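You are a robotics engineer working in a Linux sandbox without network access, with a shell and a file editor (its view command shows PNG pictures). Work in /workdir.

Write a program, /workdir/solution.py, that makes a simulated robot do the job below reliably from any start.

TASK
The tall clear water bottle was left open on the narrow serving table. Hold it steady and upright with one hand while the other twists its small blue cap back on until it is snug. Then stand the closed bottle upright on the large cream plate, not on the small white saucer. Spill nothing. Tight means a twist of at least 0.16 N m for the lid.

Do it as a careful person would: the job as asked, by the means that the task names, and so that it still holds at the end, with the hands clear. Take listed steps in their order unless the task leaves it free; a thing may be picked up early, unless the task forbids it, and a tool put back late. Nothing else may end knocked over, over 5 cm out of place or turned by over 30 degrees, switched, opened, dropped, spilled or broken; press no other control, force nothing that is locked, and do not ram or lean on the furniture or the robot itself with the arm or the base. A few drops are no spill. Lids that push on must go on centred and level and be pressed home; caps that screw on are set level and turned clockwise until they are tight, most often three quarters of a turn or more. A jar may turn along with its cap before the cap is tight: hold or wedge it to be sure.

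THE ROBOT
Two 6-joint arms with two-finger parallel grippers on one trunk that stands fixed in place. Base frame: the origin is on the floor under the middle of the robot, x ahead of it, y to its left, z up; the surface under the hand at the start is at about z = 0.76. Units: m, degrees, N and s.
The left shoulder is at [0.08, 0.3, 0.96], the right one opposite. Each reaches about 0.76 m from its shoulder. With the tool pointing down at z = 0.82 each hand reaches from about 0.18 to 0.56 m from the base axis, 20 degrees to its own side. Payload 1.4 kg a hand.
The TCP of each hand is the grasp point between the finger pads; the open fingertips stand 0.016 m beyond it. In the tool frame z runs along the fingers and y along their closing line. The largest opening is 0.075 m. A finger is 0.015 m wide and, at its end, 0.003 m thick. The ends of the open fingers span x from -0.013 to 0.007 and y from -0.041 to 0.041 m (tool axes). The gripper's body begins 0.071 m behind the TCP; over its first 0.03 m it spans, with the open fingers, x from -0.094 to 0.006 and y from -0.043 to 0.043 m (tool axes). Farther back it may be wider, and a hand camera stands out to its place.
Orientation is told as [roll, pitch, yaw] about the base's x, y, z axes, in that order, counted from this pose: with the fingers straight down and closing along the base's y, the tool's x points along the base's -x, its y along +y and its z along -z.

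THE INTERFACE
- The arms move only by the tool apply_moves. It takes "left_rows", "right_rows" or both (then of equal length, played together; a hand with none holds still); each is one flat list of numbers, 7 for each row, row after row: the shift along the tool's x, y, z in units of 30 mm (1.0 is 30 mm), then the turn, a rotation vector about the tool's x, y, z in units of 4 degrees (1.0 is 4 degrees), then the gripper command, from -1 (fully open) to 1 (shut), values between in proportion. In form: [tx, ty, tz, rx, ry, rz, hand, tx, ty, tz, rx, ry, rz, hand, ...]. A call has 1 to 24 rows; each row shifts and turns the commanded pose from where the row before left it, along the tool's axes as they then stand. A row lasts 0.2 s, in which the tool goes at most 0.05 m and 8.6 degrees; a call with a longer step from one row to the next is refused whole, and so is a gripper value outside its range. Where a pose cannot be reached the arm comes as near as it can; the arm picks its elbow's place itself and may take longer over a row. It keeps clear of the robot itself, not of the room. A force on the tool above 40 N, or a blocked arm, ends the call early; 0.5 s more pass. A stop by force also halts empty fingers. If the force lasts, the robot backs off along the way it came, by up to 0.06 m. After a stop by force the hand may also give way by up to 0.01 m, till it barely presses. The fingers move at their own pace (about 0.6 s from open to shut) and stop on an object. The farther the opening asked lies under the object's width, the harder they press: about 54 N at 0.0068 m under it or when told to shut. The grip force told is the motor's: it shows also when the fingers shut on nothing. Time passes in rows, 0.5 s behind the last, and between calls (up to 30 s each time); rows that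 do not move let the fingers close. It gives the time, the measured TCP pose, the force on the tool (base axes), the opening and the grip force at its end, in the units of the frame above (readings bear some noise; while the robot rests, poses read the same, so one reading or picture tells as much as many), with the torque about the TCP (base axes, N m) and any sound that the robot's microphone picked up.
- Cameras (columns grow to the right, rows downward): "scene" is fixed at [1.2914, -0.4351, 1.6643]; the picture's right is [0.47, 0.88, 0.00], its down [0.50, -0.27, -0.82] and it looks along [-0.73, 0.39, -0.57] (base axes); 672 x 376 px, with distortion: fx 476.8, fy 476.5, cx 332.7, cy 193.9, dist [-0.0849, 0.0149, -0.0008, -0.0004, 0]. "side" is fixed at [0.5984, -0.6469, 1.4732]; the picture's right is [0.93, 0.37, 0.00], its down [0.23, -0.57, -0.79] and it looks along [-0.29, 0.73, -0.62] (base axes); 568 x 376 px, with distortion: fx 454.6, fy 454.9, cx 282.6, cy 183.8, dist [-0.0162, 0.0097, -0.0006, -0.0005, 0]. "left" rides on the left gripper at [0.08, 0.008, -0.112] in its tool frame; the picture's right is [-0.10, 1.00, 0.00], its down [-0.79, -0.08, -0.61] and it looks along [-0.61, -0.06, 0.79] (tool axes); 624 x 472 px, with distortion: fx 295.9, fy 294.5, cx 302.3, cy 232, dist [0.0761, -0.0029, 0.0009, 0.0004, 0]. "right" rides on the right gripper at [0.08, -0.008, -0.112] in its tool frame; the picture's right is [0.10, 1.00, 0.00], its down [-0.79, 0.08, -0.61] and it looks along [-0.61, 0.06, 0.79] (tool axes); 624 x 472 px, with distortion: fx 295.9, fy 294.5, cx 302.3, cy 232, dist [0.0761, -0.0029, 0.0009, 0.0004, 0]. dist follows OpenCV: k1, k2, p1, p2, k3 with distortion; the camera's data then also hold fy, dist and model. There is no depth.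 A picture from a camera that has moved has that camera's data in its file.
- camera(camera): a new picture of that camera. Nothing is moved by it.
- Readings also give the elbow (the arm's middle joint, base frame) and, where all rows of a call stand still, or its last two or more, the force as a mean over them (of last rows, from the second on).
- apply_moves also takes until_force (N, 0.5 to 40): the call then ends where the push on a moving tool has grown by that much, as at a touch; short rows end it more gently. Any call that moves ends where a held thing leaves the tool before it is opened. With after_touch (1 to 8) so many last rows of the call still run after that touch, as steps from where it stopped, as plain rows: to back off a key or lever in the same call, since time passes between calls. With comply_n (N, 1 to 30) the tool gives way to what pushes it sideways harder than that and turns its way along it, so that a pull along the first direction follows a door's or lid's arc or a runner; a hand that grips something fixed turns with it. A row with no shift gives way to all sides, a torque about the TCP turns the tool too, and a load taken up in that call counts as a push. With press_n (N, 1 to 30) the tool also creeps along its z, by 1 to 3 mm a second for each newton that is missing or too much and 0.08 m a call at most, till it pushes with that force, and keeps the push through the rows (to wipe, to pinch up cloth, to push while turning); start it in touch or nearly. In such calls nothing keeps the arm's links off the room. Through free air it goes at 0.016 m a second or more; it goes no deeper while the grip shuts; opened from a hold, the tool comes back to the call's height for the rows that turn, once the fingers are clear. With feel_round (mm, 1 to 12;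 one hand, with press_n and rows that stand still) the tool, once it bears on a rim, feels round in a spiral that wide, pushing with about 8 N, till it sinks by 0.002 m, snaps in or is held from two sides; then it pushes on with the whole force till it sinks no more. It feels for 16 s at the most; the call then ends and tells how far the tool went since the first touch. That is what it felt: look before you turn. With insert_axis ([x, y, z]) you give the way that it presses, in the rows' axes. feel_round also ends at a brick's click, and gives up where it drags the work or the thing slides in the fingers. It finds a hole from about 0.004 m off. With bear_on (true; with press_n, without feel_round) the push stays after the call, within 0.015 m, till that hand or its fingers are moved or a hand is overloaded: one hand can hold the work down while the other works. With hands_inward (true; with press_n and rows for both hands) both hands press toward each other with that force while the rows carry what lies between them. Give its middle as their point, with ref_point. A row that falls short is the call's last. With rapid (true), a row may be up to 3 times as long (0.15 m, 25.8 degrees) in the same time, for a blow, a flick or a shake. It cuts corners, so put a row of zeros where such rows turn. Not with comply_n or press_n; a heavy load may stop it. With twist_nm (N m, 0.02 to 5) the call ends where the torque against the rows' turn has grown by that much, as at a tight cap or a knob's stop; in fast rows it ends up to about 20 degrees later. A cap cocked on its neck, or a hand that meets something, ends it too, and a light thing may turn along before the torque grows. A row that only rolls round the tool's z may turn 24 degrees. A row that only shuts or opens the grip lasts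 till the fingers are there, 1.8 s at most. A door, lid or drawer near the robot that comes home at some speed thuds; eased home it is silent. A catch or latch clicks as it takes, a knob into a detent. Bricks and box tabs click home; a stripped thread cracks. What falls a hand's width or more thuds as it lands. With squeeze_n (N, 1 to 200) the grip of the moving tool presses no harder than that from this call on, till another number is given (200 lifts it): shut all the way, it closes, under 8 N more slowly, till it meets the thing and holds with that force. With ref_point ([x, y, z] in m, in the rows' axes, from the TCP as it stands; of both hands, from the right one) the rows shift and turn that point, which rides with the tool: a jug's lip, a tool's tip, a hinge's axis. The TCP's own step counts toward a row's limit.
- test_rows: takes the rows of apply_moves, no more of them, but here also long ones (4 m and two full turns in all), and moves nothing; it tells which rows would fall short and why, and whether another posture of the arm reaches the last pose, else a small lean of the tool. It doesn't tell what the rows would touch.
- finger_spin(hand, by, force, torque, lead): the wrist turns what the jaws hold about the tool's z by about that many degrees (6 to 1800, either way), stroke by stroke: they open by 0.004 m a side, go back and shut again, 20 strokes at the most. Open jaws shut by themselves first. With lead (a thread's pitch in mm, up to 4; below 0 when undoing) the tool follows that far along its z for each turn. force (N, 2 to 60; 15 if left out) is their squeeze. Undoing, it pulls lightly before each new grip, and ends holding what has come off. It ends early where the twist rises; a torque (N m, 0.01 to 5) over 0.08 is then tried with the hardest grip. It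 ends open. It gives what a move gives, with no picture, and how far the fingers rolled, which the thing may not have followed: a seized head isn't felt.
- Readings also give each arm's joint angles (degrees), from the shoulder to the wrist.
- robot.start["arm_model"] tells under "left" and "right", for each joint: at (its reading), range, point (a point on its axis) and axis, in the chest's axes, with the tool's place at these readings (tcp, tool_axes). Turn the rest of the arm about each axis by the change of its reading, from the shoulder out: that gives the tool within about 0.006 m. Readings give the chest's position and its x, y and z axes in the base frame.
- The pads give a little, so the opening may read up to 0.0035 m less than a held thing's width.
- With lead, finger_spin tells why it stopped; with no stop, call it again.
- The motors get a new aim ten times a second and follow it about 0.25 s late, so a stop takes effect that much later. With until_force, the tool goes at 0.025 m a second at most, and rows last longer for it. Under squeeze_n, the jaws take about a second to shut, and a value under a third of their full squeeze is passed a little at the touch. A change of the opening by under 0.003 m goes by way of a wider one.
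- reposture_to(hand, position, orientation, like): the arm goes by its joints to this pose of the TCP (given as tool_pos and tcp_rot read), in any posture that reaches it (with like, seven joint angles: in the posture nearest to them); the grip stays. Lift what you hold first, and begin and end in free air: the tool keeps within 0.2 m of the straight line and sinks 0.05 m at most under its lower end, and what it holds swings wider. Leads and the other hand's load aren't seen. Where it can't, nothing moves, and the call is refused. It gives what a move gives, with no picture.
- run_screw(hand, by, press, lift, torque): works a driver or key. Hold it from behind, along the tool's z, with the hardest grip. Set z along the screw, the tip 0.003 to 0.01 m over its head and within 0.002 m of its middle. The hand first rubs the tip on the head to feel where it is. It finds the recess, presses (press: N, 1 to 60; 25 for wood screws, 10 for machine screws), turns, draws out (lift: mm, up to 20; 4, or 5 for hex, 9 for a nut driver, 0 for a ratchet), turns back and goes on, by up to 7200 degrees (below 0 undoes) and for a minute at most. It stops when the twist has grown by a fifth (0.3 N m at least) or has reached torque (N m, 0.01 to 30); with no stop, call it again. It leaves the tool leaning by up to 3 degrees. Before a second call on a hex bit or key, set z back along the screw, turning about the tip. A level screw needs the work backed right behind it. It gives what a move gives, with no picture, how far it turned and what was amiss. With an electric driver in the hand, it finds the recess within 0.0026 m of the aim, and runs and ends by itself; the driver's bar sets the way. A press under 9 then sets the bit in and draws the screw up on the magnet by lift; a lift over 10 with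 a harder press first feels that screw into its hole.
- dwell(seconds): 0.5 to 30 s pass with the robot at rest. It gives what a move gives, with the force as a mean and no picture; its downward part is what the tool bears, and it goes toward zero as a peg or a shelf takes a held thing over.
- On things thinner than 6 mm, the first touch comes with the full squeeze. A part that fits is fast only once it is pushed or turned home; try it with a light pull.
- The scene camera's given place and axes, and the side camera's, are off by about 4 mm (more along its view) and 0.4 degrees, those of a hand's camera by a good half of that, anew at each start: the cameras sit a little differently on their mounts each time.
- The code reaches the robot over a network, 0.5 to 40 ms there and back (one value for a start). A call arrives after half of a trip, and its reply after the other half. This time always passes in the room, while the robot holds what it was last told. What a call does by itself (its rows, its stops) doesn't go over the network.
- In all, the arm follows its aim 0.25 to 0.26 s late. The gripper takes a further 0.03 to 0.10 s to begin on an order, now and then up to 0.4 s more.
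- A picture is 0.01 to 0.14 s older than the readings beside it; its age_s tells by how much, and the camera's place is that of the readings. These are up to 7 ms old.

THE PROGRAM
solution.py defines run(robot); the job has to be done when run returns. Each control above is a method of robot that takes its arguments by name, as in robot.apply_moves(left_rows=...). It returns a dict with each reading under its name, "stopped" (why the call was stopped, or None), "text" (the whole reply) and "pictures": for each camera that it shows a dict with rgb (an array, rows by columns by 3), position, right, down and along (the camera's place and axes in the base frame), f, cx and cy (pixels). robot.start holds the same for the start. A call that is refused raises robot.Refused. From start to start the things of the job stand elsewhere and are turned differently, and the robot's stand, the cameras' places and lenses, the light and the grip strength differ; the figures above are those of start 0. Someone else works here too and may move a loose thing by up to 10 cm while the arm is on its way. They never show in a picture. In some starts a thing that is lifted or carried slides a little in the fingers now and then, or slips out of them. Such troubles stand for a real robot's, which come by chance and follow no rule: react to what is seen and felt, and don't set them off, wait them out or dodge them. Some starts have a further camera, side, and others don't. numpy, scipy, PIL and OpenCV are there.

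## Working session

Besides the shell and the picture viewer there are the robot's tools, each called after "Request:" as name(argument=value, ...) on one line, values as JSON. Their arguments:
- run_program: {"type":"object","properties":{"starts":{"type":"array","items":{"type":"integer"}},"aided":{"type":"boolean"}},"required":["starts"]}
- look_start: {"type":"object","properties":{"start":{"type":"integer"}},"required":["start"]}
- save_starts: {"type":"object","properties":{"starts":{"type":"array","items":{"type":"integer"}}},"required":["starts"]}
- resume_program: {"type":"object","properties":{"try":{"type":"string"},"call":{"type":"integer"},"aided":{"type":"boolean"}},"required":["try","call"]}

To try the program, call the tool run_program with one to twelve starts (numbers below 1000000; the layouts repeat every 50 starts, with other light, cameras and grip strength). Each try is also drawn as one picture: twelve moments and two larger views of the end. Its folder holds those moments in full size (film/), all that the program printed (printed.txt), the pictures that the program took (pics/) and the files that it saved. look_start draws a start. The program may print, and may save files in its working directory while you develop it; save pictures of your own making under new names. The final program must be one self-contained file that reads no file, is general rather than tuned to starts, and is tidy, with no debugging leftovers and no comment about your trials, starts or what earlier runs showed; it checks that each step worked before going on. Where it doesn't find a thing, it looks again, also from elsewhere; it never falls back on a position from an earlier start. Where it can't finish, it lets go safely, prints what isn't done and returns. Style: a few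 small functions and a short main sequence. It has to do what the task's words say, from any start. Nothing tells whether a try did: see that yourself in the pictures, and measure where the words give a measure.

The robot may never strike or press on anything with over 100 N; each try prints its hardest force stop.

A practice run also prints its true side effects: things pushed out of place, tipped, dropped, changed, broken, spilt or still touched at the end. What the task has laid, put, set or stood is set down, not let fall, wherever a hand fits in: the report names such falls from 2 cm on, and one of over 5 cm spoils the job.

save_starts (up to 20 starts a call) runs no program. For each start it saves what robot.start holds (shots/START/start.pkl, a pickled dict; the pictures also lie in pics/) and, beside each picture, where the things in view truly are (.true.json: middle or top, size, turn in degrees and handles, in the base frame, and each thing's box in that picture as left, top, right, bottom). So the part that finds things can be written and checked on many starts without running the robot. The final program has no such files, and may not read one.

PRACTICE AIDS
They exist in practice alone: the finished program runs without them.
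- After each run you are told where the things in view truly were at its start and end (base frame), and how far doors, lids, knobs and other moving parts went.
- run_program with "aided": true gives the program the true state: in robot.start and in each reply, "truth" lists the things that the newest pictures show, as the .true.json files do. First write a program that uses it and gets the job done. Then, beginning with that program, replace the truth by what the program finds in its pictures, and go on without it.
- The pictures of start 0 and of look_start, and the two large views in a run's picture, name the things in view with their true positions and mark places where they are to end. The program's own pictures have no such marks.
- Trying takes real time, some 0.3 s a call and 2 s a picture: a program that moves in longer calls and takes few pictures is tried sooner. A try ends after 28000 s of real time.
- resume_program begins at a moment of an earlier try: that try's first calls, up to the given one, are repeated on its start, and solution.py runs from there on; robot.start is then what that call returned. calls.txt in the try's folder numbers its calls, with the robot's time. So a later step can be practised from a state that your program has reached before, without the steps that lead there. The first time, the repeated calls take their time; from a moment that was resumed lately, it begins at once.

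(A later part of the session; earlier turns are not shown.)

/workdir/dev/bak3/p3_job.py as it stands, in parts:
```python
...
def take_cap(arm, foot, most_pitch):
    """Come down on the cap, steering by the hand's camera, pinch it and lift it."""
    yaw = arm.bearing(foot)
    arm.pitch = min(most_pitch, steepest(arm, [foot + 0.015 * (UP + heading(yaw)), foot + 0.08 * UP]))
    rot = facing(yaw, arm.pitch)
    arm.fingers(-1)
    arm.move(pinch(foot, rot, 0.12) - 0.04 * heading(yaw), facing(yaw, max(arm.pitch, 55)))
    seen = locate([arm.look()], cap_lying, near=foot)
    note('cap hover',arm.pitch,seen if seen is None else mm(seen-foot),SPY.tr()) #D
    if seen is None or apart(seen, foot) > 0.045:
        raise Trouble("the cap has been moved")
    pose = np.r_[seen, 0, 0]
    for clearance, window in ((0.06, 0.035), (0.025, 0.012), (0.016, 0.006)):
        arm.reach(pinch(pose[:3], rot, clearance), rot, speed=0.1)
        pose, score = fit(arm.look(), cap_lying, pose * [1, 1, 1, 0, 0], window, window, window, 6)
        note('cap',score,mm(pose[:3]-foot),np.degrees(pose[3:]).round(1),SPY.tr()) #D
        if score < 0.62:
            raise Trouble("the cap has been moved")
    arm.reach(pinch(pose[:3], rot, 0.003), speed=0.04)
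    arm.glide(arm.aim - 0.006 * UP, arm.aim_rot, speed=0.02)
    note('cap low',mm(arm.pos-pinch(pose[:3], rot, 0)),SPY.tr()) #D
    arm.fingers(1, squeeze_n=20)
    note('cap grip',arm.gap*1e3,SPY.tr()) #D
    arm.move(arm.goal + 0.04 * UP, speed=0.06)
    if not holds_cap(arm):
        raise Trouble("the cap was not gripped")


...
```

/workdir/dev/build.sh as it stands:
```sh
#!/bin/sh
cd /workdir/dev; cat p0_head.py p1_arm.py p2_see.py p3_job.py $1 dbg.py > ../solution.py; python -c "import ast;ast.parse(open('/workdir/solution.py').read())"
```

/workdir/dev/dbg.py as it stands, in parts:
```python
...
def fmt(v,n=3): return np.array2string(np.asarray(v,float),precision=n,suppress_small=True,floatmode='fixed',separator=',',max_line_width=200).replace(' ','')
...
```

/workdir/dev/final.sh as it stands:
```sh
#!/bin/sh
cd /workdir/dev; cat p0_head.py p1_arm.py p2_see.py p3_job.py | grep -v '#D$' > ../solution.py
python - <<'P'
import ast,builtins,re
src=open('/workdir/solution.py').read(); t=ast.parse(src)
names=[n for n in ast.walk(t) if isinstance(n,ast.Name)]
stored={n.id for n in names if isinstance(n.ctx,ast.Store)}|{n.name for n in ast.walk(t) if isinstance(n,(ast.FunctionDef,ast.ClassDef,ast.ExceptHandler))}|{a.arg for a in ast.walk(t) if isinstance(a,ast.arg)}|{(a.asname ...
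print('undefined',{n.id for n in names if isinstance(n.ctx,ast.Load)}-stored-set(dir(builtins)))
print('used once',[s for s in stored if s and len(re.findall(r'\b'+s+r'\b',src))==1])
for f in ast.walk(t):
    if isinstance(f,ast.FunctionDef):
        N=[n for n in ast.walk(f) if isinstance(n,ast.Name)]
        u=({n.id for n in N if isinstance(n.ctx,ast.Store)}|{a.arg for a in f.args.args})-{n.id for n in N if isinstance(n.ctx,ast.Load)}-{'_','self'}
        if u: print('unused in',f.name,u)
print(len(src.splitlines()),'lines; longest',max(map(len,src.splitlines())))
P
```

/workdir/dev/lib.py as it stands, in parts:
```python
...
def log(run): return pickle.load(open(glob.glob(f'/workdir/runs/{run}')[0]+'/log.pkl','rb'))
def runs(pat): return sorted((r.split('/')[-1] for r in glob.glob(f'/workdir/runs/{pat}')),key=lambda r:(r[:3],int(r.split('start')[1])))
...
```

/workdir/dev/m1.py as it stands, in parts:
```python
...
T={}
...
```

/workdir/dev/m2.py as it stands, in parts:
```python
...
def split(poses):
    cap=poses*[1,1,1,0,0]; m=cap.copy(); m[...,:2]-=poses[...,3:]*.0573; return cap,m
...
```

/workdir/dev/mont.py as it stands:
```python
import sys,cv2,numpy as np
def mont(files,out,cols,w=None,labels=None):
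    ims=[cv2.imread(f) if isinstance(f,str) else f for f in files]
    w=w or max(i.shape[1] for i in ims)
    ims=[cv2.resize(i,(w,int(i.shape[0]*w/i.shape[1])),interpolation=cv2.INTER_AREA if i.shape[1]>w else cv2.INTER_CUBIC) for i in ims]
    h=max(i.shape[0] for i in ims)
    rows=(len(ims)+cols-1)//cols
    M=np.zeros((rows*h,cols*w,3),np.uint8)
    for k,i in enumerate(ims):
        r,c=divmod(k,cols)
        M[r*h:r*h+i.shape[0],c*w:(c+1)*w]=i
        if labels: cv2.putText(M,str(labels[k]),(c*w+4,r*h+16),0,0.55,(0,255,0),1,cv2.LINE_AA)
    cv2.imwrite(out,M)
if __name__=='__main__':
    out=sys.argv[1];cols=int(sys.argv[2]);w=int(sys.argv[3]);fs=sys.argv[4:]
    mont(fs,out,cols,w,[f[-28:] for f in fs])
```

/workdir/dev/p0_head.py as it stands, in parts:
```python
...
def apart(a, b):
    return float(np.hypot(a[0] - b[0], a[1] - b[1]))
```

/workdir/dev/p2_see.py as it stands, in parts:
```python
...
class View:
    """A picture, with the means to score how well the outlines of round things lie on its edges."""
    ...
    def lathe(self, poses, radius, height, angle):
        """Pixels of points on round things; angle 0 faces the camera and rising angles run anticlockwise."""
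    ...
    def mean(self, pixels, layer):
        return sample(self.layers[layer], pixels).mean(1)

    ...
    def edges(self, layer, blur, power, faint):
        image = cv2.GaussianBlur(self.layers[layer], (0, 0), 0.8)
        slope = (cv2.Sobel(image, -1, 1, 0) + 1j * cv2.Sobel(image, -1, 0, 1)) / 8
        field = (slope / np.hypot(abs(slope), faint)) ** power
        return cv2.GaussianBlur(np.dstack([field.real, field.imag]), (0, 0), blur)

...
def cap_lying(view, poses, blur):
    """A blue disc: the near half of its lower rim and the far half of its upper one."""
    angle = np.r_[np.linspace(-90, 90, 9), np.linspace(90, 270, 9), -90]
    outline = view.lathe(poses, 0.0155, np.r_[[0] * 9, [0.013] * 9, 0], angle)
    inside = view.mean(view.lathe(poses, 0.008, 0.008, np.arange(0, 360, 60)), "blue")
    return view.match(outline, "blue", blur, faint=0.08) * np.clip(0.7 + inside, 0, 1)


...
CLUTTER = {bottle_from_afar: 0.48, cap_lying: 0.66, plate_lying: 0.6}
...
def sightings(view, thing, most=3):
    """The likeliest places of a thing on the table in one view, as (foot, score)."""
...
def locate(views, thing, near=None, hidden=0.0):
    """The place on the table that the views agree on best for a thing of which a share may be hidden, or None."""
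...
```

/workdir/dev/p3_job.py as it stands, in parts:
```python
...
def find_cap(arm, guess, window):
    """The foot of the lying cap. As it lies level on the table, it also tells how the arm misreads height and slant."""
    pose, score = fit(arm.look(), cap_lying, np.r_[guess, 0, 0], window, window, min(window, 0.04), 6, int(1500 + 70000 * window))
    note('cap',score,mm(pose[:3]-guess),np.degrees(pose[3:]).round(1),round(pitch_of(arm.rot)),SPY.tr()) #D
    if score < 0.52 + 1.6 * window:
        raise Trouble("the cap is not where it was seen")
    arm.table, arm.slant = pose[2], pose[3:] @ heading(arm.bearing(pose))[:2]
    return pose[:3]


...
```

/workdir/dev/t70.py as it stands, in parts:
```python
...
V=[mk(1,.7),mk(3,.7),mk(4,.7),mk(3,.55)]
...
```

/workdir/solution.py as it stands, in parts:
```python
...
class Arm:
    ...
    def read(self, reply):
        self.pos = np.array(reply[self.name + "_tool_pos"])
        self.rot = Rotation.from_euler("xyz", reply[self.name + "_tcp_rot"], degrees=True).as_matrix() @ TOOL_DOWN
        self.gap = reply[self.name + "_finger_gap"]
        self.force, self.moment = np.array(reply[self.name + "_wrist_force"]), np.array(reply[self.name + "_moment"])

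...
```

```bash
cd /workdir/dev; cat > t71.py <<'E'
from t70 import *
A,B=V[0],V[2]; CLUTTER[A]=CLUTTER[B]=.66
seen=set();R=[]
for r in runs('06[1-5]*')[::-1]+runs('05*')[::-1]+runs('04*')[::-1]:
    s=int(r.split('start')[1])
    if s not in seen and os.path.exists(f'/workdir/runs/{r}/log.pkl'): seen.add(s);R.append(r)
out=[]
for r in R[int(sys.argv[1])::2]:
    L=log(r); views=[]
    for who,cam,rep in L:
        if who!='survey' or len(views)>=7: break
        views.append(View(rep['pictures'][cam],.012 if cam in('scene','side') else .025)); T=rep['T']
    if not views or 'lid' not in T: continue
    c=np.array(T['lid']['centre']); row=[]
    for f in (A,B):
        for vs in (views,[v for v,l in zip(views,L) if l[1]!='side']):
            p=locate(vs,f); row.append(-1 if p is None else apart(p,c)*1e3)
        S=[(apart(p,c)<5*v.doubt,s) for v in views for p,s in sightings(v,f)]
        row+=[sum(max(s-.66,0)**2 for t,s in S if t)*1e3,max([max(s-.66,0)**2 for t,s in S if not t])*1e3]
    print(r,fmt(row,0),flush=True); out.append(row)
    View.edges.cache_clear()
E
(timeout 570 python t71.py 0 > a.txt &  timeout 570 python t71.py 1 > b.txt; wait); cat a.txt b.txt | wc -l;  python - <<'E'
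import numpy as np,re
rows=[l.split() for l in open('/workdir/dev/a.txt').readlines()+open('/workdir/dev/b.txt').readlines()]
o=np.array([eval(r[1]) for r in rows]);print(np.percentile(o,[0,3,10,50,90,97,100],axis=0).round(0))
for r,x in zip(rows,o):
    if min(x[[0,1,4,5]])<0 or max(x[[0,1,4,5]])>25 or max(x[3],x[7])>15 : print(r)
E
```

```text
81
[[  1.  -1.  36.   0.   1.  -1.  38.   0.]
 [  1.  -0.  84.   0.   1.  -0.  79.   0.]
 [  2.   3. 131.   0.   2.   3. 120.   0.]
 [  6.   9. 265.   7.   7.   8. 256.   4.]
 [ 15.  21. 391.  22.  14.  20. 384.  17.]
 [ 18.  23. 420.  26.  19.  25. 410.  27.]
 [ 21.  31. 444.  36.  24.  31. 432.  34.]]
['065_start463', '[21.,21.,333.,18.,24.,24.,330.,2.]']
['065_start437', '[18.,18.,174.,20.,18.,18.,168.,10.]']
['065_start403', '[8.,8.,169.,24.,8.,8.,167.,15.]']
['065_start199', '[18.,18.,92.,22.,12.,12.,84.,19.]']
['064_start99', '[1.,-1.,107.,22.,1.,-1.,98.,20.]']
['062_start249', '[8.,15.,185.,25.,8.,15.,175.,28.]']
['061_start449', '[10.,12.,123.,28.,10.,14.,120.,26.]']
['059_start428', '[3.,3.,102.,22.,5.,5.,108.,24.]']
['056_start7', '[1.,31.,259.,4.,2.,31.,256.,4.]']
['050_start313', '[4.,22.,409.,21.,4.,23.,400.,12.]']
['046_start224', '[4.,5.,285.,24.,5.,5.,284.,17.]']
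['046_start152', '[11.,7.,145.,17.,11.,7.,140.,18.]']
['042_start213', '[9.,23.,391.,16.,9.,23.,385.,4.]']
['041_start163', '[4.,18.,415.,26.,4.,18.,403.,11.]']
['065_start424', '[10.,10.,186.,19.,8.,8.,189.,9.]']
['064_start435', '[16.,22.,330.,15.,13.,16.,324.,16.]']
['064_start149', '[4.,-1.,133.,0.,8.,-1.,103.,17.]']
['061_start499', '[8.,-1.,111.,11.,4.,-1.,99.,6.]']
['061_start324', '[12.,18.,318.,21.,10.,16.,318.,11.]']
['059_start429', '[8.,8.,221.,20.,8.,8.,220.,27.]']
['057_start413', '[2.,19.,396.,21.,2.,19.,384.,9.]']
['057_start63', '[3.,23.,402.,23.,4.,26.,395.,5.]']
['056_start24', '[8.,4.,306.,24.,9.,6.,285.,14.]']
['054_start269', '[21.,21.,263.,36.,20.,20.,259.,34.]']
['047_start263', '[6.,3.,444.,17.,6.,3.,432.,7.]']
['046_start205', '[17.,29.,297.,1.,19.,31.,293.,0.]']
['046_start153', '[1.,2.,240.,17.,1.,2.,238.,15.]']
['042_start203', '[6.,13.,229.,17.,7.,13.,223.,7.]']
```

```bash
cd /workdir/dev; python - <<'E'
s=open('p2_see.py').read()
old=s[s.index('    """A blue disc: the near half'):s.index('    inside = view.mean(view.lathe(poses, 0.008')]
new='''    """A blue disc: the near half of its lower rim, its sides and the far half of its upper rim."""
    angle = np.interp(range(25), [0, 8, 12, 20, 24], [-90, 90, 90, 270, 270])
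    height = np.interp(range(25), [0, 8, 12, 20, 24], [0, 0, 0.013, 0.013, 0])
    outline = view.lathe(poses, 0.0155, height, angle)
'''
s=s.replace(old,new); open('p2_see.py','w').write(s)
s=open('p3_job.py').read()
s=s.replace('if score < 0.52 + 1.6 * window:','if score < 0.62:'); open('p3_job.py','w').write(s)
E
python - <<'E'
import sys; sys.path.insert(0,'/workdir/dev')
from t70 import *
L=log('065_start424');who,cam,rep=L[18];v=View(rep['pictures'][cam]);c=np.array(rep['T']['lid']['centre'])
P=np.c_[c+np.random.rand(5,3)*.01,np.zeros((5,2))];print(cap_lying(v,P,2),V[2](v,P,2))
E
./final.sh; cp ../solution.py final_v2.py
```

```text
[-0.08250106  0.12812097  0.04418976  0.03530067  0.19451638] [-0.08250106  0.12812097  0.04418976  0.03530067  0.19451638]
undefined set()
used once []
984 lines; longest 131
```

Request:
run_program(starts=[3024,3149,3213,3346,3428,3501,3603,3707,3815,3931,4038,4142])

```text
start 3024: the program ran to its end; ended at 363 s after 340 calls; force stops 0; side effects: none; picture: runs/066_start3024/film.png
truly, at the start (base frame, m): water bottle middle [0.575, 0.04, 0.866], turned 93.0 degrees; side plate middle [0.364, 0.363, 0.77], turned 55.0 degrees; cloth napkin middle [0.724, 0.369, 0.768]; lid middle [0.669, -0.061, 0.766], turned -45.0 degrees; paper tissue middle [0.498, 0.655, 0.763]
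truly, at the end (base frame, m): water bottle middle [0.368, 0.353, 0.873], turned 174.0 degrees; side plate middle [0.364, 0.363, 0.77], turned 55.0 degrees; lid middle [0.368, 0.353, 0.976], turned 149.0 degrees
The cap is tight after 265 degrees, with 0.42 N m at the wrist.
Done: the closed bottle stands on the plate.

start 3149: the program ran to its end; ended at 390 s after 325 calls; force stops 0; side effects: none; picture: runs/066_start3149/film.png
truly, at the start (base frame, m): water bottle middle [0.524, -0.267, 0.866], turned -38.0 degrees; side plate middle [0.569, 0.377, 0.77], turned -44.0 degrees; lid middle [0.63, -0.229, 0.766], turned -90.0 degrees
truly, at the end (base frame, m): water bottle middle [0.562, 0.369, 0.873], turned 22.0 degrees; side plate middle [0.569, 0.377, 0.77], turned -44.0 degrees; lid middle [0.562, 0.369, 0.976], turned 69.0 degrees
Trouble: the bottle slipped in the hand
The cap is tight after 263 degrees, with 0.60 N m at the wrist.
Done: the closed bottle stands on the plate.

start 3213: the program ran to its end; ended at 1123 s after 732 calls; force stops 0; side effects: water bottle tipped; side plate was pushed out of place; picture: runs/066_start3213/film.png
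truly, at the start (base frame, m): water bottle middle [0.29, 0.161, 0.866], turned 62.0 degrees; side plate middle [0.041, 0.595, 0.77], turned -178.0 degrees; lid middle [0.52, 0.088, 0.766], turned -45.0 degrees; cloth napkin middle [0.724, 0.369, 0.768]; paper tissue middle [0.498, 0.655, 0.763]
truly, at the end (base frame, m): water bottle middle [-0.095, 0.567, 0.801], turned -92.0 degrees; side plate middle [-0.137, 0.573, 0.77], turned 153.0 degrees
The cap is tight after 274 degrees, with 0.47 N m at the wrist.
Trouble: the bottle slipped in the hand
Trouble: the bottle slipped in the hand
Trouble: the bottle slipped in the hand
Trouble: the bottle is not seen standing on the plate
Trouble: not everything was found on the table
Trouble: not everything was found on the table
Trouble: not everything was found on the table
Trouble: not everything was found on the table
Trouble: not everything was found on the table
Trouble: not everything was found on the table
Trouble: not everything was found on the table
Trouble: not everything was found on the table
Trouble: not everything was found on the table
Trouble: not everything was found on the table
Trouble: not everything was found on the table
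Trouble: not everything was found on the table
Not done: standing the bottle on the plate.

start 3346: the program ran to its end; ended at 344 s after 298 calls; force stops 0; side effects: none; picture: runs/066_start3346/film.png
truly, at the start (base frame, m): water bottle middle [0.467, 0.014, 0.866], turned -110.0 degrees; side plate middle [0.124, 0.58, 0.77], turned -2.0 degrees; lid middle [0.617, 0.062, 0.766], turned -45.0 degrees; cloth napkin middle [0.759, 0.405, 0.768]; paper tissue middle [0.533, 0.69, 0.763]
truly, at the end (base frame, m): water bottle middle [0.121, 0.584, 0.873], turned 47.0 degrees; side plate middle [0.124, 0.58, 0.77], turned -2.0 degrees; lid middle [0.121, 0.584, 0.976], turned -177.0 degrees
The cap is tight after 269 degrees, with 0.52 N m at the wrist.
Done: the closed bottle stands on the plate.

start 3428: the program ran to its end; ended at 330 s after 232 calls; force stops 0; side effects: none; picture: runs/066_start3428/film.png
truly, at the start (base frame, m): water bottle middle [0.543, -0.504, 0.866], turned 117.0 degrees; side plate middle [0.457, 0.17, 0.77], turned -24.0 degrees; lid middle [0.48, -0.587, 0.766], turned -90.0 degrees
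truly, at the end (base frame, m): water bottle middle [0.453, 0.155, 0.873], turned -165.0 degrees; side plate middle [0.457, 0.17, 0.77], turned -24.0 degrees; lid middle [0.453, 0.155, 0.976], turned 94.0 degrees
The cap is tight after 277 degrees, with 0.54 N m at the wrist.
Done: the closed bottle stands on the plate.

start 3501: the program ran to its end; ended at 310 s after 242 calls; force stops 0; side effects: none; picture: runs/066_start3501/film.png
truly, at the start (base frame, m): water bottle middle [0.442, -0.275, 0.866], turned 6.0 degrees; side plate middle [0.414, 0.141, 0.77], turned 5.0 degrees; lid middle [0.438, -0.34, 0.766], turned -90.0 degrees
truly, at the end (base frame, m): water bottle middle [0.42, 0.147, 0.873], turned 68.0 degrees; side plate middle [0.414, 0.141, 0.77], turned 5.0 degrees; lid middle [0.42, 0.147, 0.976], turned 85.0 degrees
The cap is tight after 273 degrees, with 0.57 N m at the wrist.
Done: the closed bottle stands on the plate.

start 3603: the program ran to its end; ended at 819 s after 736 calls; force stops 0; side effects: water bottle/cap on the floor; water bottle/cap was dropped, not set down; picture: runs/066_start3603/film.png
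truly, at the start (base frame, m): water bottle middle [0.526, -0.334, 0.866], turned -32.0 degrees; side plate middle [0.442, 0.163, 0.77], turned 81.0 degrees; lid middle [0.48, -0.46, 0.766], turned -90.0 degrees
truly, at the end (base frame, m): water bottle middle [0.45, 0.165, 0.873], turned 91.0 degrees; side plate middle [0.442, 0.163, 0.77], turned 81.0 degrees
Trouble: the cap was not gripped again
Trouble: the cap was not gripped again
Trouble: the cap was not gripped again
Trouble: the cap was not gripped again
Trouble: the cap was not gripped again
Trouble: the cap was not gripped again
The cap is tight after 172 degrees, with 0.45 N m at the wrist.
Done: the closed bottle stands on the plate.

start 3707: the program ran to its end; ended at 269 s after 206 calls; force stops 0; side effects: none; picture: runs/066_start3707/film.png
truly, at the start (base frame, m): water bottle middle [0.351, -0.138, 0.866], turned -115.0 degrees; side plate middle [0.511, 0.396, 0.77], turned 1.0 degrees; lid middle [0.48, -0.284, 0.766], turned -90.0 degrees; cloth napkin middle [0.823, -0.251, 0.768]
truly, at the end (base frame, m): water bottle middle [0.527, 0.391, 0.873], turned -44.0 degrees; side plate middle [0.511, 0.396, 0.77], turned 1.0 degrees; lid middle [0.527, 0.391, 0.976], turned 99.0 degrees
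The cap is tight after 278 degrees, with 0.52 N m at the wrist.
Done: the closed bottle stands on the plate.

start 3815: the program ran to its end; ended at 302 s after 245 calls; force stops 0; side effects: none; picture: runs/066_start3815/film.png
truly, at the start (base frame, m): water bottle middle [0.502, -0.116, 0.866], turned -45.0 degrees; side plate middle [0.446, 0.283, 0.77], turned -88.0 degrees; lid middle [0.53, -0.349, 0.766], turned -90.0 degrees
truly, at the end (base frame, m): water bottle middle [0.453, 0.286, 0.873], turned 25.0 degrees; side plate middle [0.446, 0.283, 0.77], turned -88.0 degrees; lid middle [0.453, 0.286, 0.976], turned 98.0 degrees
The cap is tight after 272 degrees, with 0.48 N m at the wrist.
Done: the closed bottle stands on the plate.

start 3931: the program ran to its end; ended at 295 s after 237 calls; force stops 0; side effects: none; picture: runs/066_start3931/film.png
truly, at the start (base frame, m): water bottle middle [0.446, -0.137, 0.866], turned 19.0 degrees; side plate middle [0.605, 0.228, 0.77], turned -151.0 degrees; lid middle [0.58, -0.292, 0.766], turned -90.0 degrees
truly, at the end (base frame, m): water bottle middle [0.616, 0.221, 0.873], turned 67.0 degrees; side plate middle [0.605, 0.228, 0.77], turned -151.0 degrees; lid middle [0.616, 0.221, 0.976], turned 80.0 degrees
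The cap is tight after 275 degrees, with 0.60 N m at the wrist.
Trouble: the bottle slipped in the hand
Done: the closed bottle stands on the plate.

start 4038: the program ran to its end; ended at 229 s after 172 calls; force stops 0; side effects: none; picture: runs/066_start4038/film.png
truly, at the start (base frame, m): water bottle middle [0.433, -0.15, 0.866], turned -57.0 degrees; side plate middle [0.436, 0.168, 0.77], turned 101.0 degrees; lid middle [0.43, -0.364, 0.766], turned -90.0 degrees; cloth napkin middle [0.773, -0.201, 0.768]
truly, at the end (base frame, m): water bottle middle [0.466, 0.172, 0.873], turned 4.0 degrees; side plate middle [0.436, 0.168, 0.77], turned 101.0 degrees; lid middle [0.466, 0.172, 0.976], turned 92.0 degrees
The cap is tight after 274 degrees, with 0.55 N m at the wrist.
Done: the closed bottle stands on the plate.

start 4142: the program ran to its end; ended at 252 s after 190 calls; force stops 0; side effects: none; picture: runs/066_start4142/film.png
truly, at the start (base frame, m): water bottle middle [0.46, -0.292, 0.866], turned -130.0 degrees; side plate middle [0.389, 0.248, 0.77], turned -4.0 degrees; lid middle [0.43, -0.498, 0.766], turned -90.0 degrees
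truly, at the end (base frame, m): water bottle middle [0.39, 0.245, 0.873], turned -41.0 degrees; side plate middle [0.389, 0.248, 0.77], turned -3.0 degrees; lid middle [0.39, 0.245, 0.976], turned 138.0 degrees
The cap is tight after 269 degrees, with 0.46 N m at the wrist.
Done: the closed bottle stands on the plate.
```

View /workdir/runs/066_start3213/film.png

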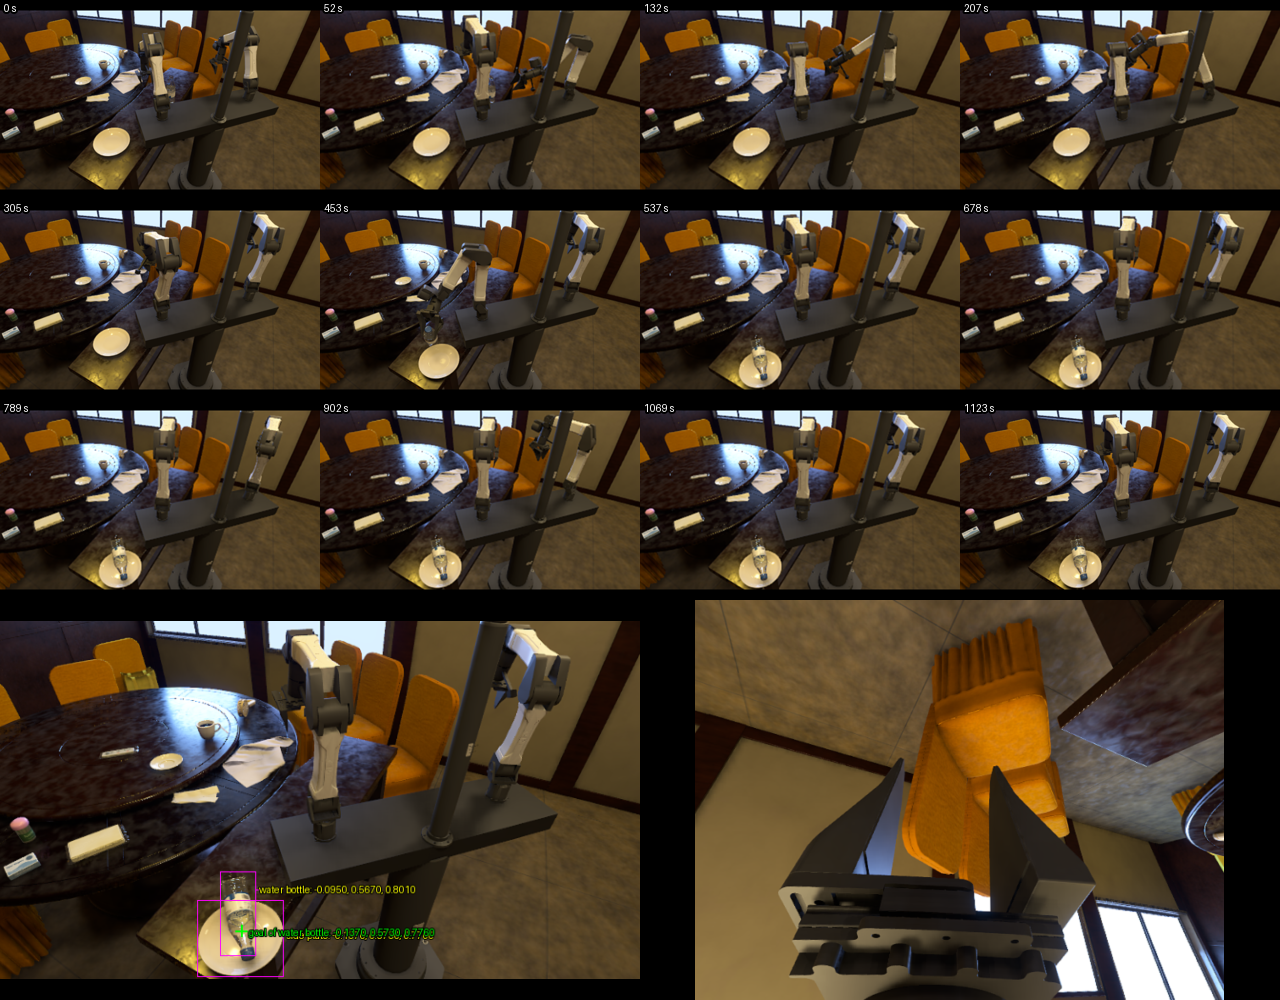

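View /workdir/runs/066_start3603/film.png

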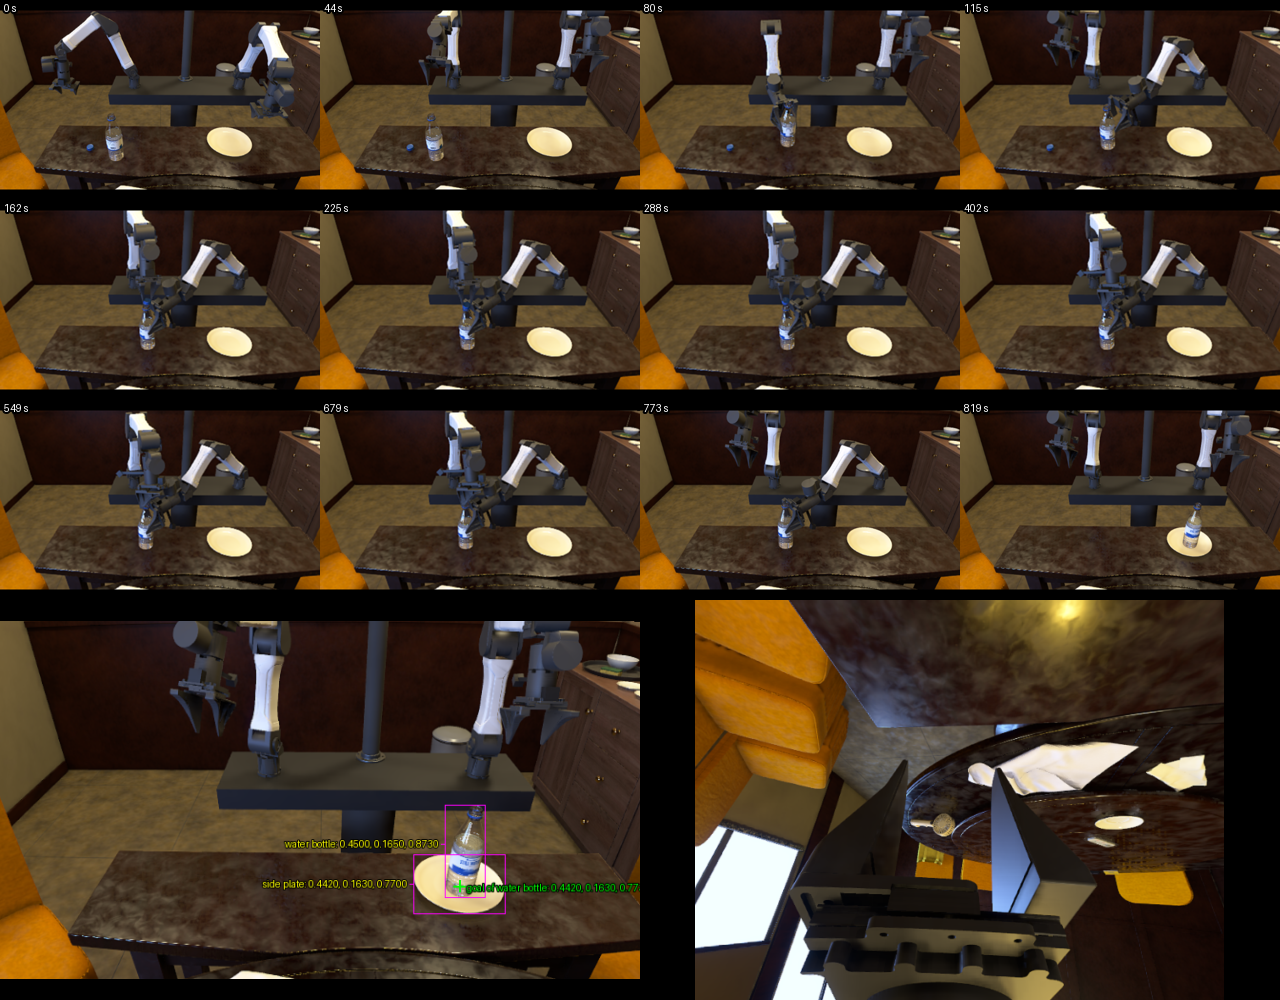

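```bash
cd /workdir/runs; ls 066_start3603 | head; ls 066_start3603/pics | wc -l; ls 066_start3603/pics | grep png | head -80 | tr '\n' ' '; head -30 066_start3603/calls.txt | cut -c1-200
```

```text
calls.txt
film
film.png
pics
printed.txt
solution.py
290
000_left.png 000_right.png 000_scene.png 000_side.png 008_scene.png 009_side.png 011_right.png 014_right.png 016_right.png 019_left.png 021_left.png 027_right.png 028_scene.png 029_side.png 032_right.png 037_right.png 040_right.png 043_right.png 053_right.png 056_right.png 058_right.png 060_right.png 063_right.png 076_left.png 077_scene.png 078_side.png 080_left.png 084_left.png 088_left.png 102_right.png 105_right.png 110_right.png 114_right.png 125_right.png 126_right.png 130_right.png 134_right.png 142_right.png 150_right.png 156_right.png 159_right.png 163_right.png 168_right.png 172_right.png 176_right.png 181_right.png 185_right.png 191_right.png 195_right.png 199_right.png 204_right.png 208_right.png 211_right.png 216_right.png 220_right.png 224_right.png 229_right.png 233_right.png 237_right.png 242_right.png 246_right.png 251_right.png 256_right.png 260_right.png 271_right.png 277_right.png 283_right.png 288_right.png 293_right.png 308_right.png 313_right.png 318_right.png 323_right.png 334_right.png 337_right.png 342_right.png 347_right.png 353_right.png 377_right.png 382_right.png 1 1.3 s apply_moves
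2 3.5 s apply_moves
3 6.3 s apply_moves
4 7.5 s apply_moves
5 9.6 s apply_moves
6 10.9 s apply_moves
7 10.9 s camera
8 11.0 s camera
9 14.9 s apply_moves
10 14.9 s camera
11 17.2 s apply_moves
12 17.3 s camera
13 19.6 s apply_moves
14 19.7 s camera
15 22.5 s apply_moves
16 22.5 s camera
17 25.3 s apply_moves
18 25.3 s camera
19 39.1 s apply_moves
20 39.9 s apply_moves
21 41.2 s apply_moves
22 44.0 s apply_moves
23 44.0 s camera
24 44.1 s camera
25 44.1 s camera
26 49.4 s apply_moves
27 49.5 s camera
28 53.2 s apply_moves
29 53.9 s apply_moves
30 54.7 s apply_moves
```

```bash
cd /workdir/dev; ./build.sh; cat > pm.py <<'E'
import sys,glob,cv2,numpy as np; sys.path.insert(0,'/workdir/dev')
from mont import mont
run=sys.argv[1]; cols=int(sys.argv[2]); w=int(sys.argv[3]); a,b=int(sys.argv[4]),int(sys.argv[5]); cam=sys.argv[6]
box=eval(sys.argv[7]) if len(sys.argv)>7 else None
F=[f for f in sorted(glob.glob(f'/workdir/runs/{run}/pics/*_{cam}.png')) if a<=int(f.split('/')[-1][:3])<=b]
ims=[cv2.imread(f) for f in F]
if box: ims=[im[box[1]:box[3],box[0]:box[2]] for im in ims]
mont([(255*(im/255)**.65).astype(np.uint8) for im in ims],'/workdir/dev/o.png',cols,w,[f.split('/')[-1][:-4] for f in F]);print(len(F))
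E
python pm.py 066_start3603 8 240 125 360 right "(200,100,400,260)"
```

```text
45
```

View /workdir/dev/o.png

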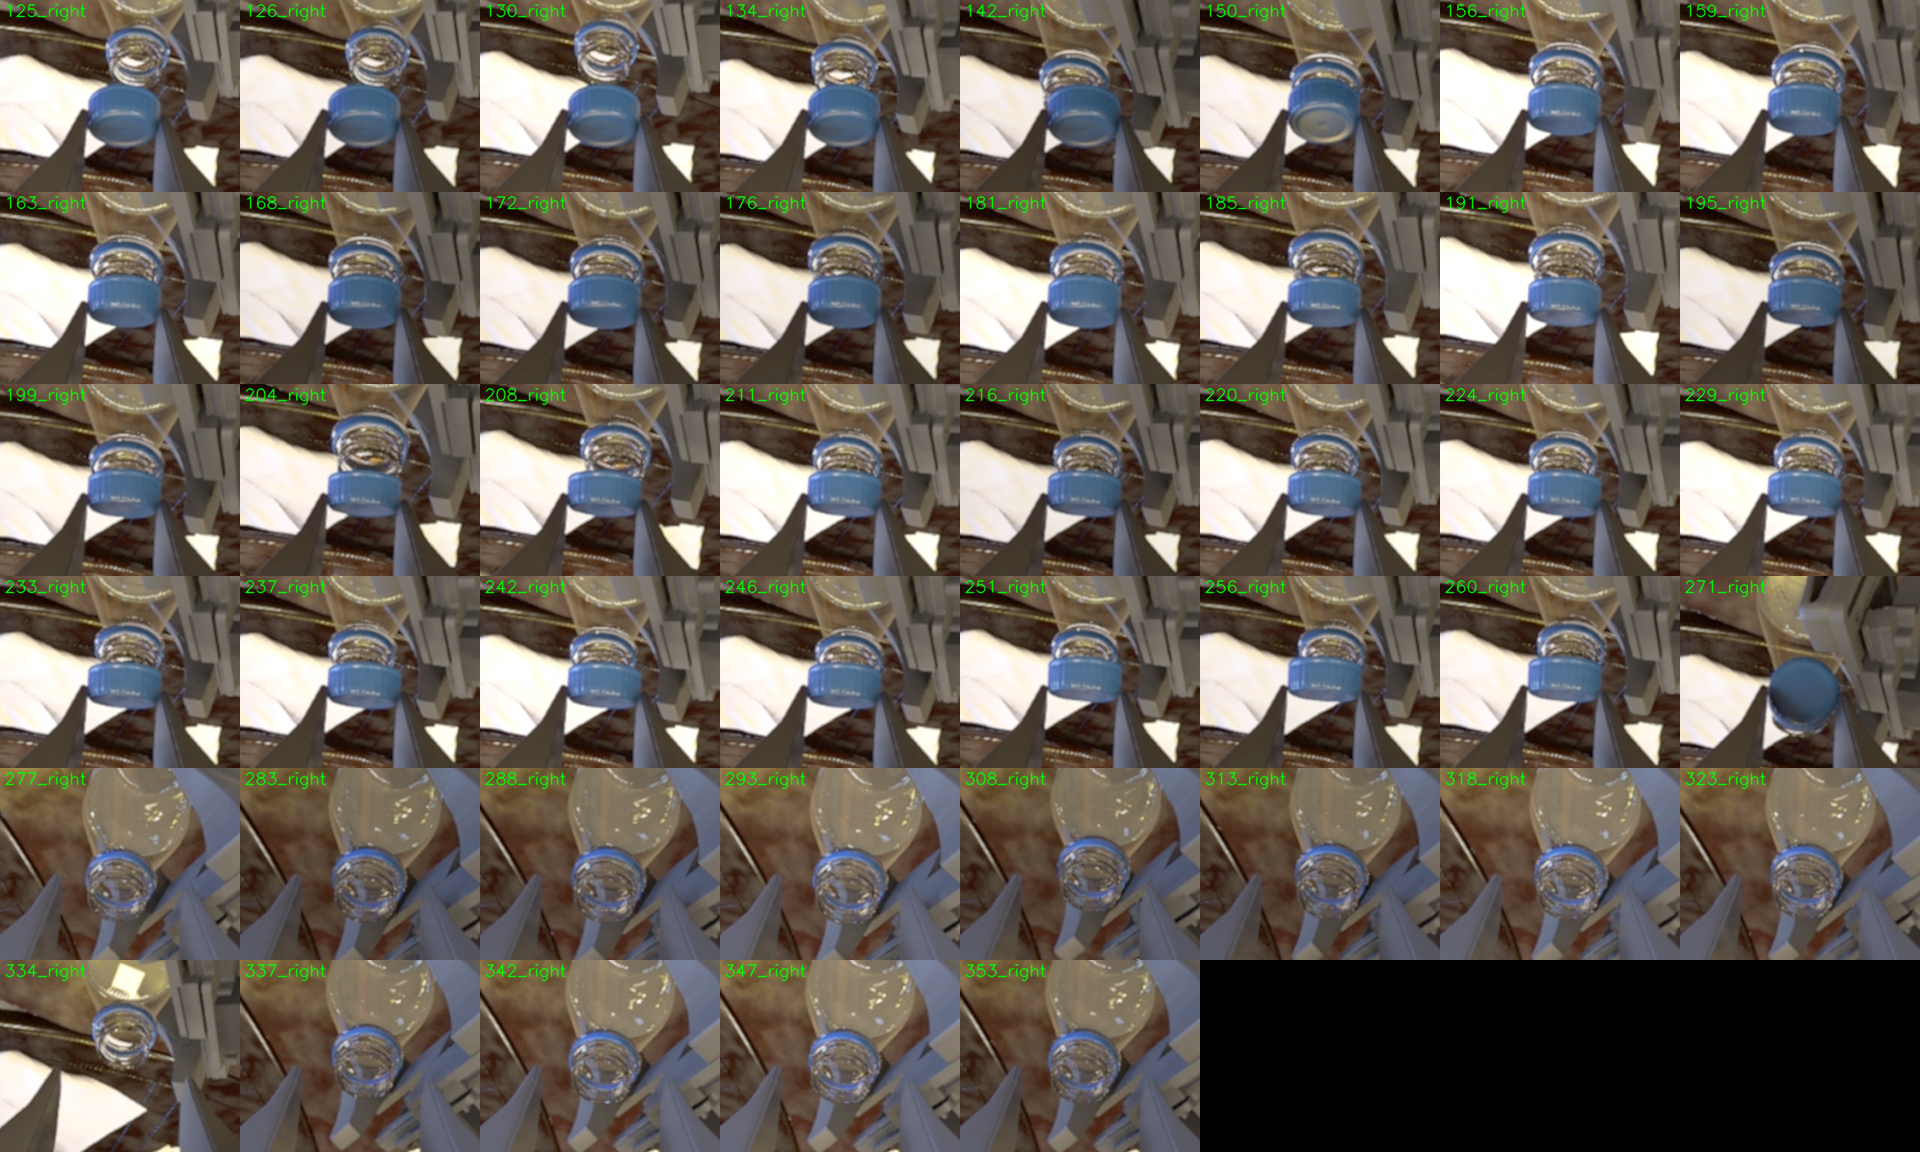

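Request:
run_program(starts=[3213,3603], aided=true)

```text
start 3213: the program ran to its end; ended at 348 s after 288 calls; force stops 0; side effects: none; picture: runs/067_start3213/film.png
truly, at the start (base frame, m): water bottle middle [0.29, 0.161, 0.866], turned 62.0 degrees; side plate middle [0.041, 0.595, 0.77], turned -178.0 degrees; lid middle [0.52, 0.088, 0.766], turned -45.0 degrees; cloth napkin middle [0.724, 0.369, 0.768]; paper tissue middle [0.498, 0.655, 0.763]
truly, at the end (base frame, m): water bottle middle [0.046, 0.584, 0.873], turned -123.0 degrees; side plate middle [0.041, 0.595, 0.77], turned -178.0 degrees; lid middle [0.046, 0.584, 0.976], turned -110.0 degrees
[42 p13] watch 0.48 11.1 0.0 true 2.2
[46 p15] watch 0.47 13.3 11.1 true 4.1
[125 p33] SEATED after 1 want [0.8,0.0] B[420,158,867]t0 C[420,158,975]t0y-30
[226 p51] stroke True 28.31 [-0.16,0.20,0.30,0.35,0.34,0.37,0.38,0.48] 30.6 B[419,154,867]t2 C[420,151,971]t2y47
The cap is tight after 286 degrees, with 0.48 N m at the wrist.
[235 p54] watch 0.44 35.9 0.0 true 36.8
[237 p55] watch 0.42 37.7 0.0 true 36.8
[239 p56] watch 0.4 36.0 0.0 true 36.9
[241 p57] watch 0.41 34.7 0.0 true 36.9
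[243 p58] watch 0.71 36.4 0.0 true 39.8
[278 p75] end 0.82 [0.800,-0.500] [5,-11] B[46,584,873]t0 C[46,584,976]t0y-110
[284 p77] check False [-10,2] [0,-0] [15,-13]
[288 p79] time 348.0
Done: the closed bottle stands on the plate.

start 3603: the program ran to its end; ended at 289 s after 231 calls; force stops 0; side effects: none; picture: runs/067_start3603/film.png
truly, at the start (base frame, m): water bottle middle [0.526, -0.334, 0.866], turned -32.0 degrees; side plate middle [0.442, 0.163, 0.77], turned 81.0 degrees; lid middle [0.48, -0.46, 0.766], turned -90.0 degrees
truly, at the end (base frame, m): water bottle middle [0.445, 0.154, 0.873], turned 59.0 degrees; side plate middle [0.442, 0.163, 0.77], turned 81.0 degrees; lid middle [0.445, 0.154, 0.976], turned 86.0 degrees
[46 p14] watch 0.47 5.4 0.0 true 2.3
[48 p15] watch 0.44 4.2 0.0 true 1.9
[50 p16] watch 0.49 7.2 0.0 true 2.5
[52 p17] watch 0.46 5.6 0.0 true 2.7
[54 p18] watch 0.48 -6.3 0.0 true 3.6
[129 p34] SEATED after 2 want [0.8,0.0] B[454,-204,867]t1 C[453,-202,973]t1y-62
[185 p43] stroke True 22.59 [-0.11,0.21,0.38,0.35,0.38,0.46] 31.2 B[449,-208,867]t2 C[447,-209,971]t2y25
The cap is tight after 273 degrees, with 0.46 N m at the wrist.
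[193 p45] TEXT bear ['stopped in row 8 (left hand): the arm was blocked; the comma']
[221 p58] end 0.89 [-3.300,1.900] [3,-9] B[445,154,873]t0 C[445,154,976]t0y86
[224 p58] RESYNC left [5,-3,21]
[227 p60] check False [-6,-1] [-4,-9] [5,-17]
[231 p62] time 288.9
Done: the closed bottle stands on the plate.
```

```bash
cd /workdir/dev; ls ../runs/066_start3213/pics | grep png | sed -n 50,130p | tr '\n' ' '; python pm.py 066_start3213 8 240 225 400 left "(120,0,480,330)"; cp o.png o2.png; python pm.py 066_start3213 4 480 225 400 scene
```

```text
210_right.png 218_right.png 223_right.png 231_right.png 236_right.png 241_right.png 247_right.png 262_scene.png 263_side.png 271_left.png 272_scene.png 273_side.png 275_left.png 278_left.png 281_left.png 291_scene.png 292_side.png 300_left.png 301_scene.png 302_side.png 304_left.png 307_left.png 311_left.png 320_scene.png 321_side.png 329_left.png 330_scene.png 331_side.png 333_left.png 337_left.png 342_left.png 344_left.png 354_scene.png 355_side.png 357_left.png 359_left.png 361_left.png 363_left.png 365_left.png 367_left.png 369_left.png 371_left.png 374_left.png 376_left.png 378_left.png 380_left.png 382_left.png 384_left.png 386_left.png 388_left.png 390_left.png 393_left.png 394_scene.png 395_side.png 397_left.png 399_left.png 400_scene.png 401_side.png 403_left.png 405_left.png 406_scene.png 407_side.png 412_left.png 420_scene.png 421_side.png 423_right.png 425_right.png 427_right.png 429_left.png 431_left.png 433_left.png 436_left.png 438_left.png 440_left.png 442_right.png 444_right.png 446_right.png 451_scene.png 452_side.png 454_right.png 456_right.png 33
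9
```

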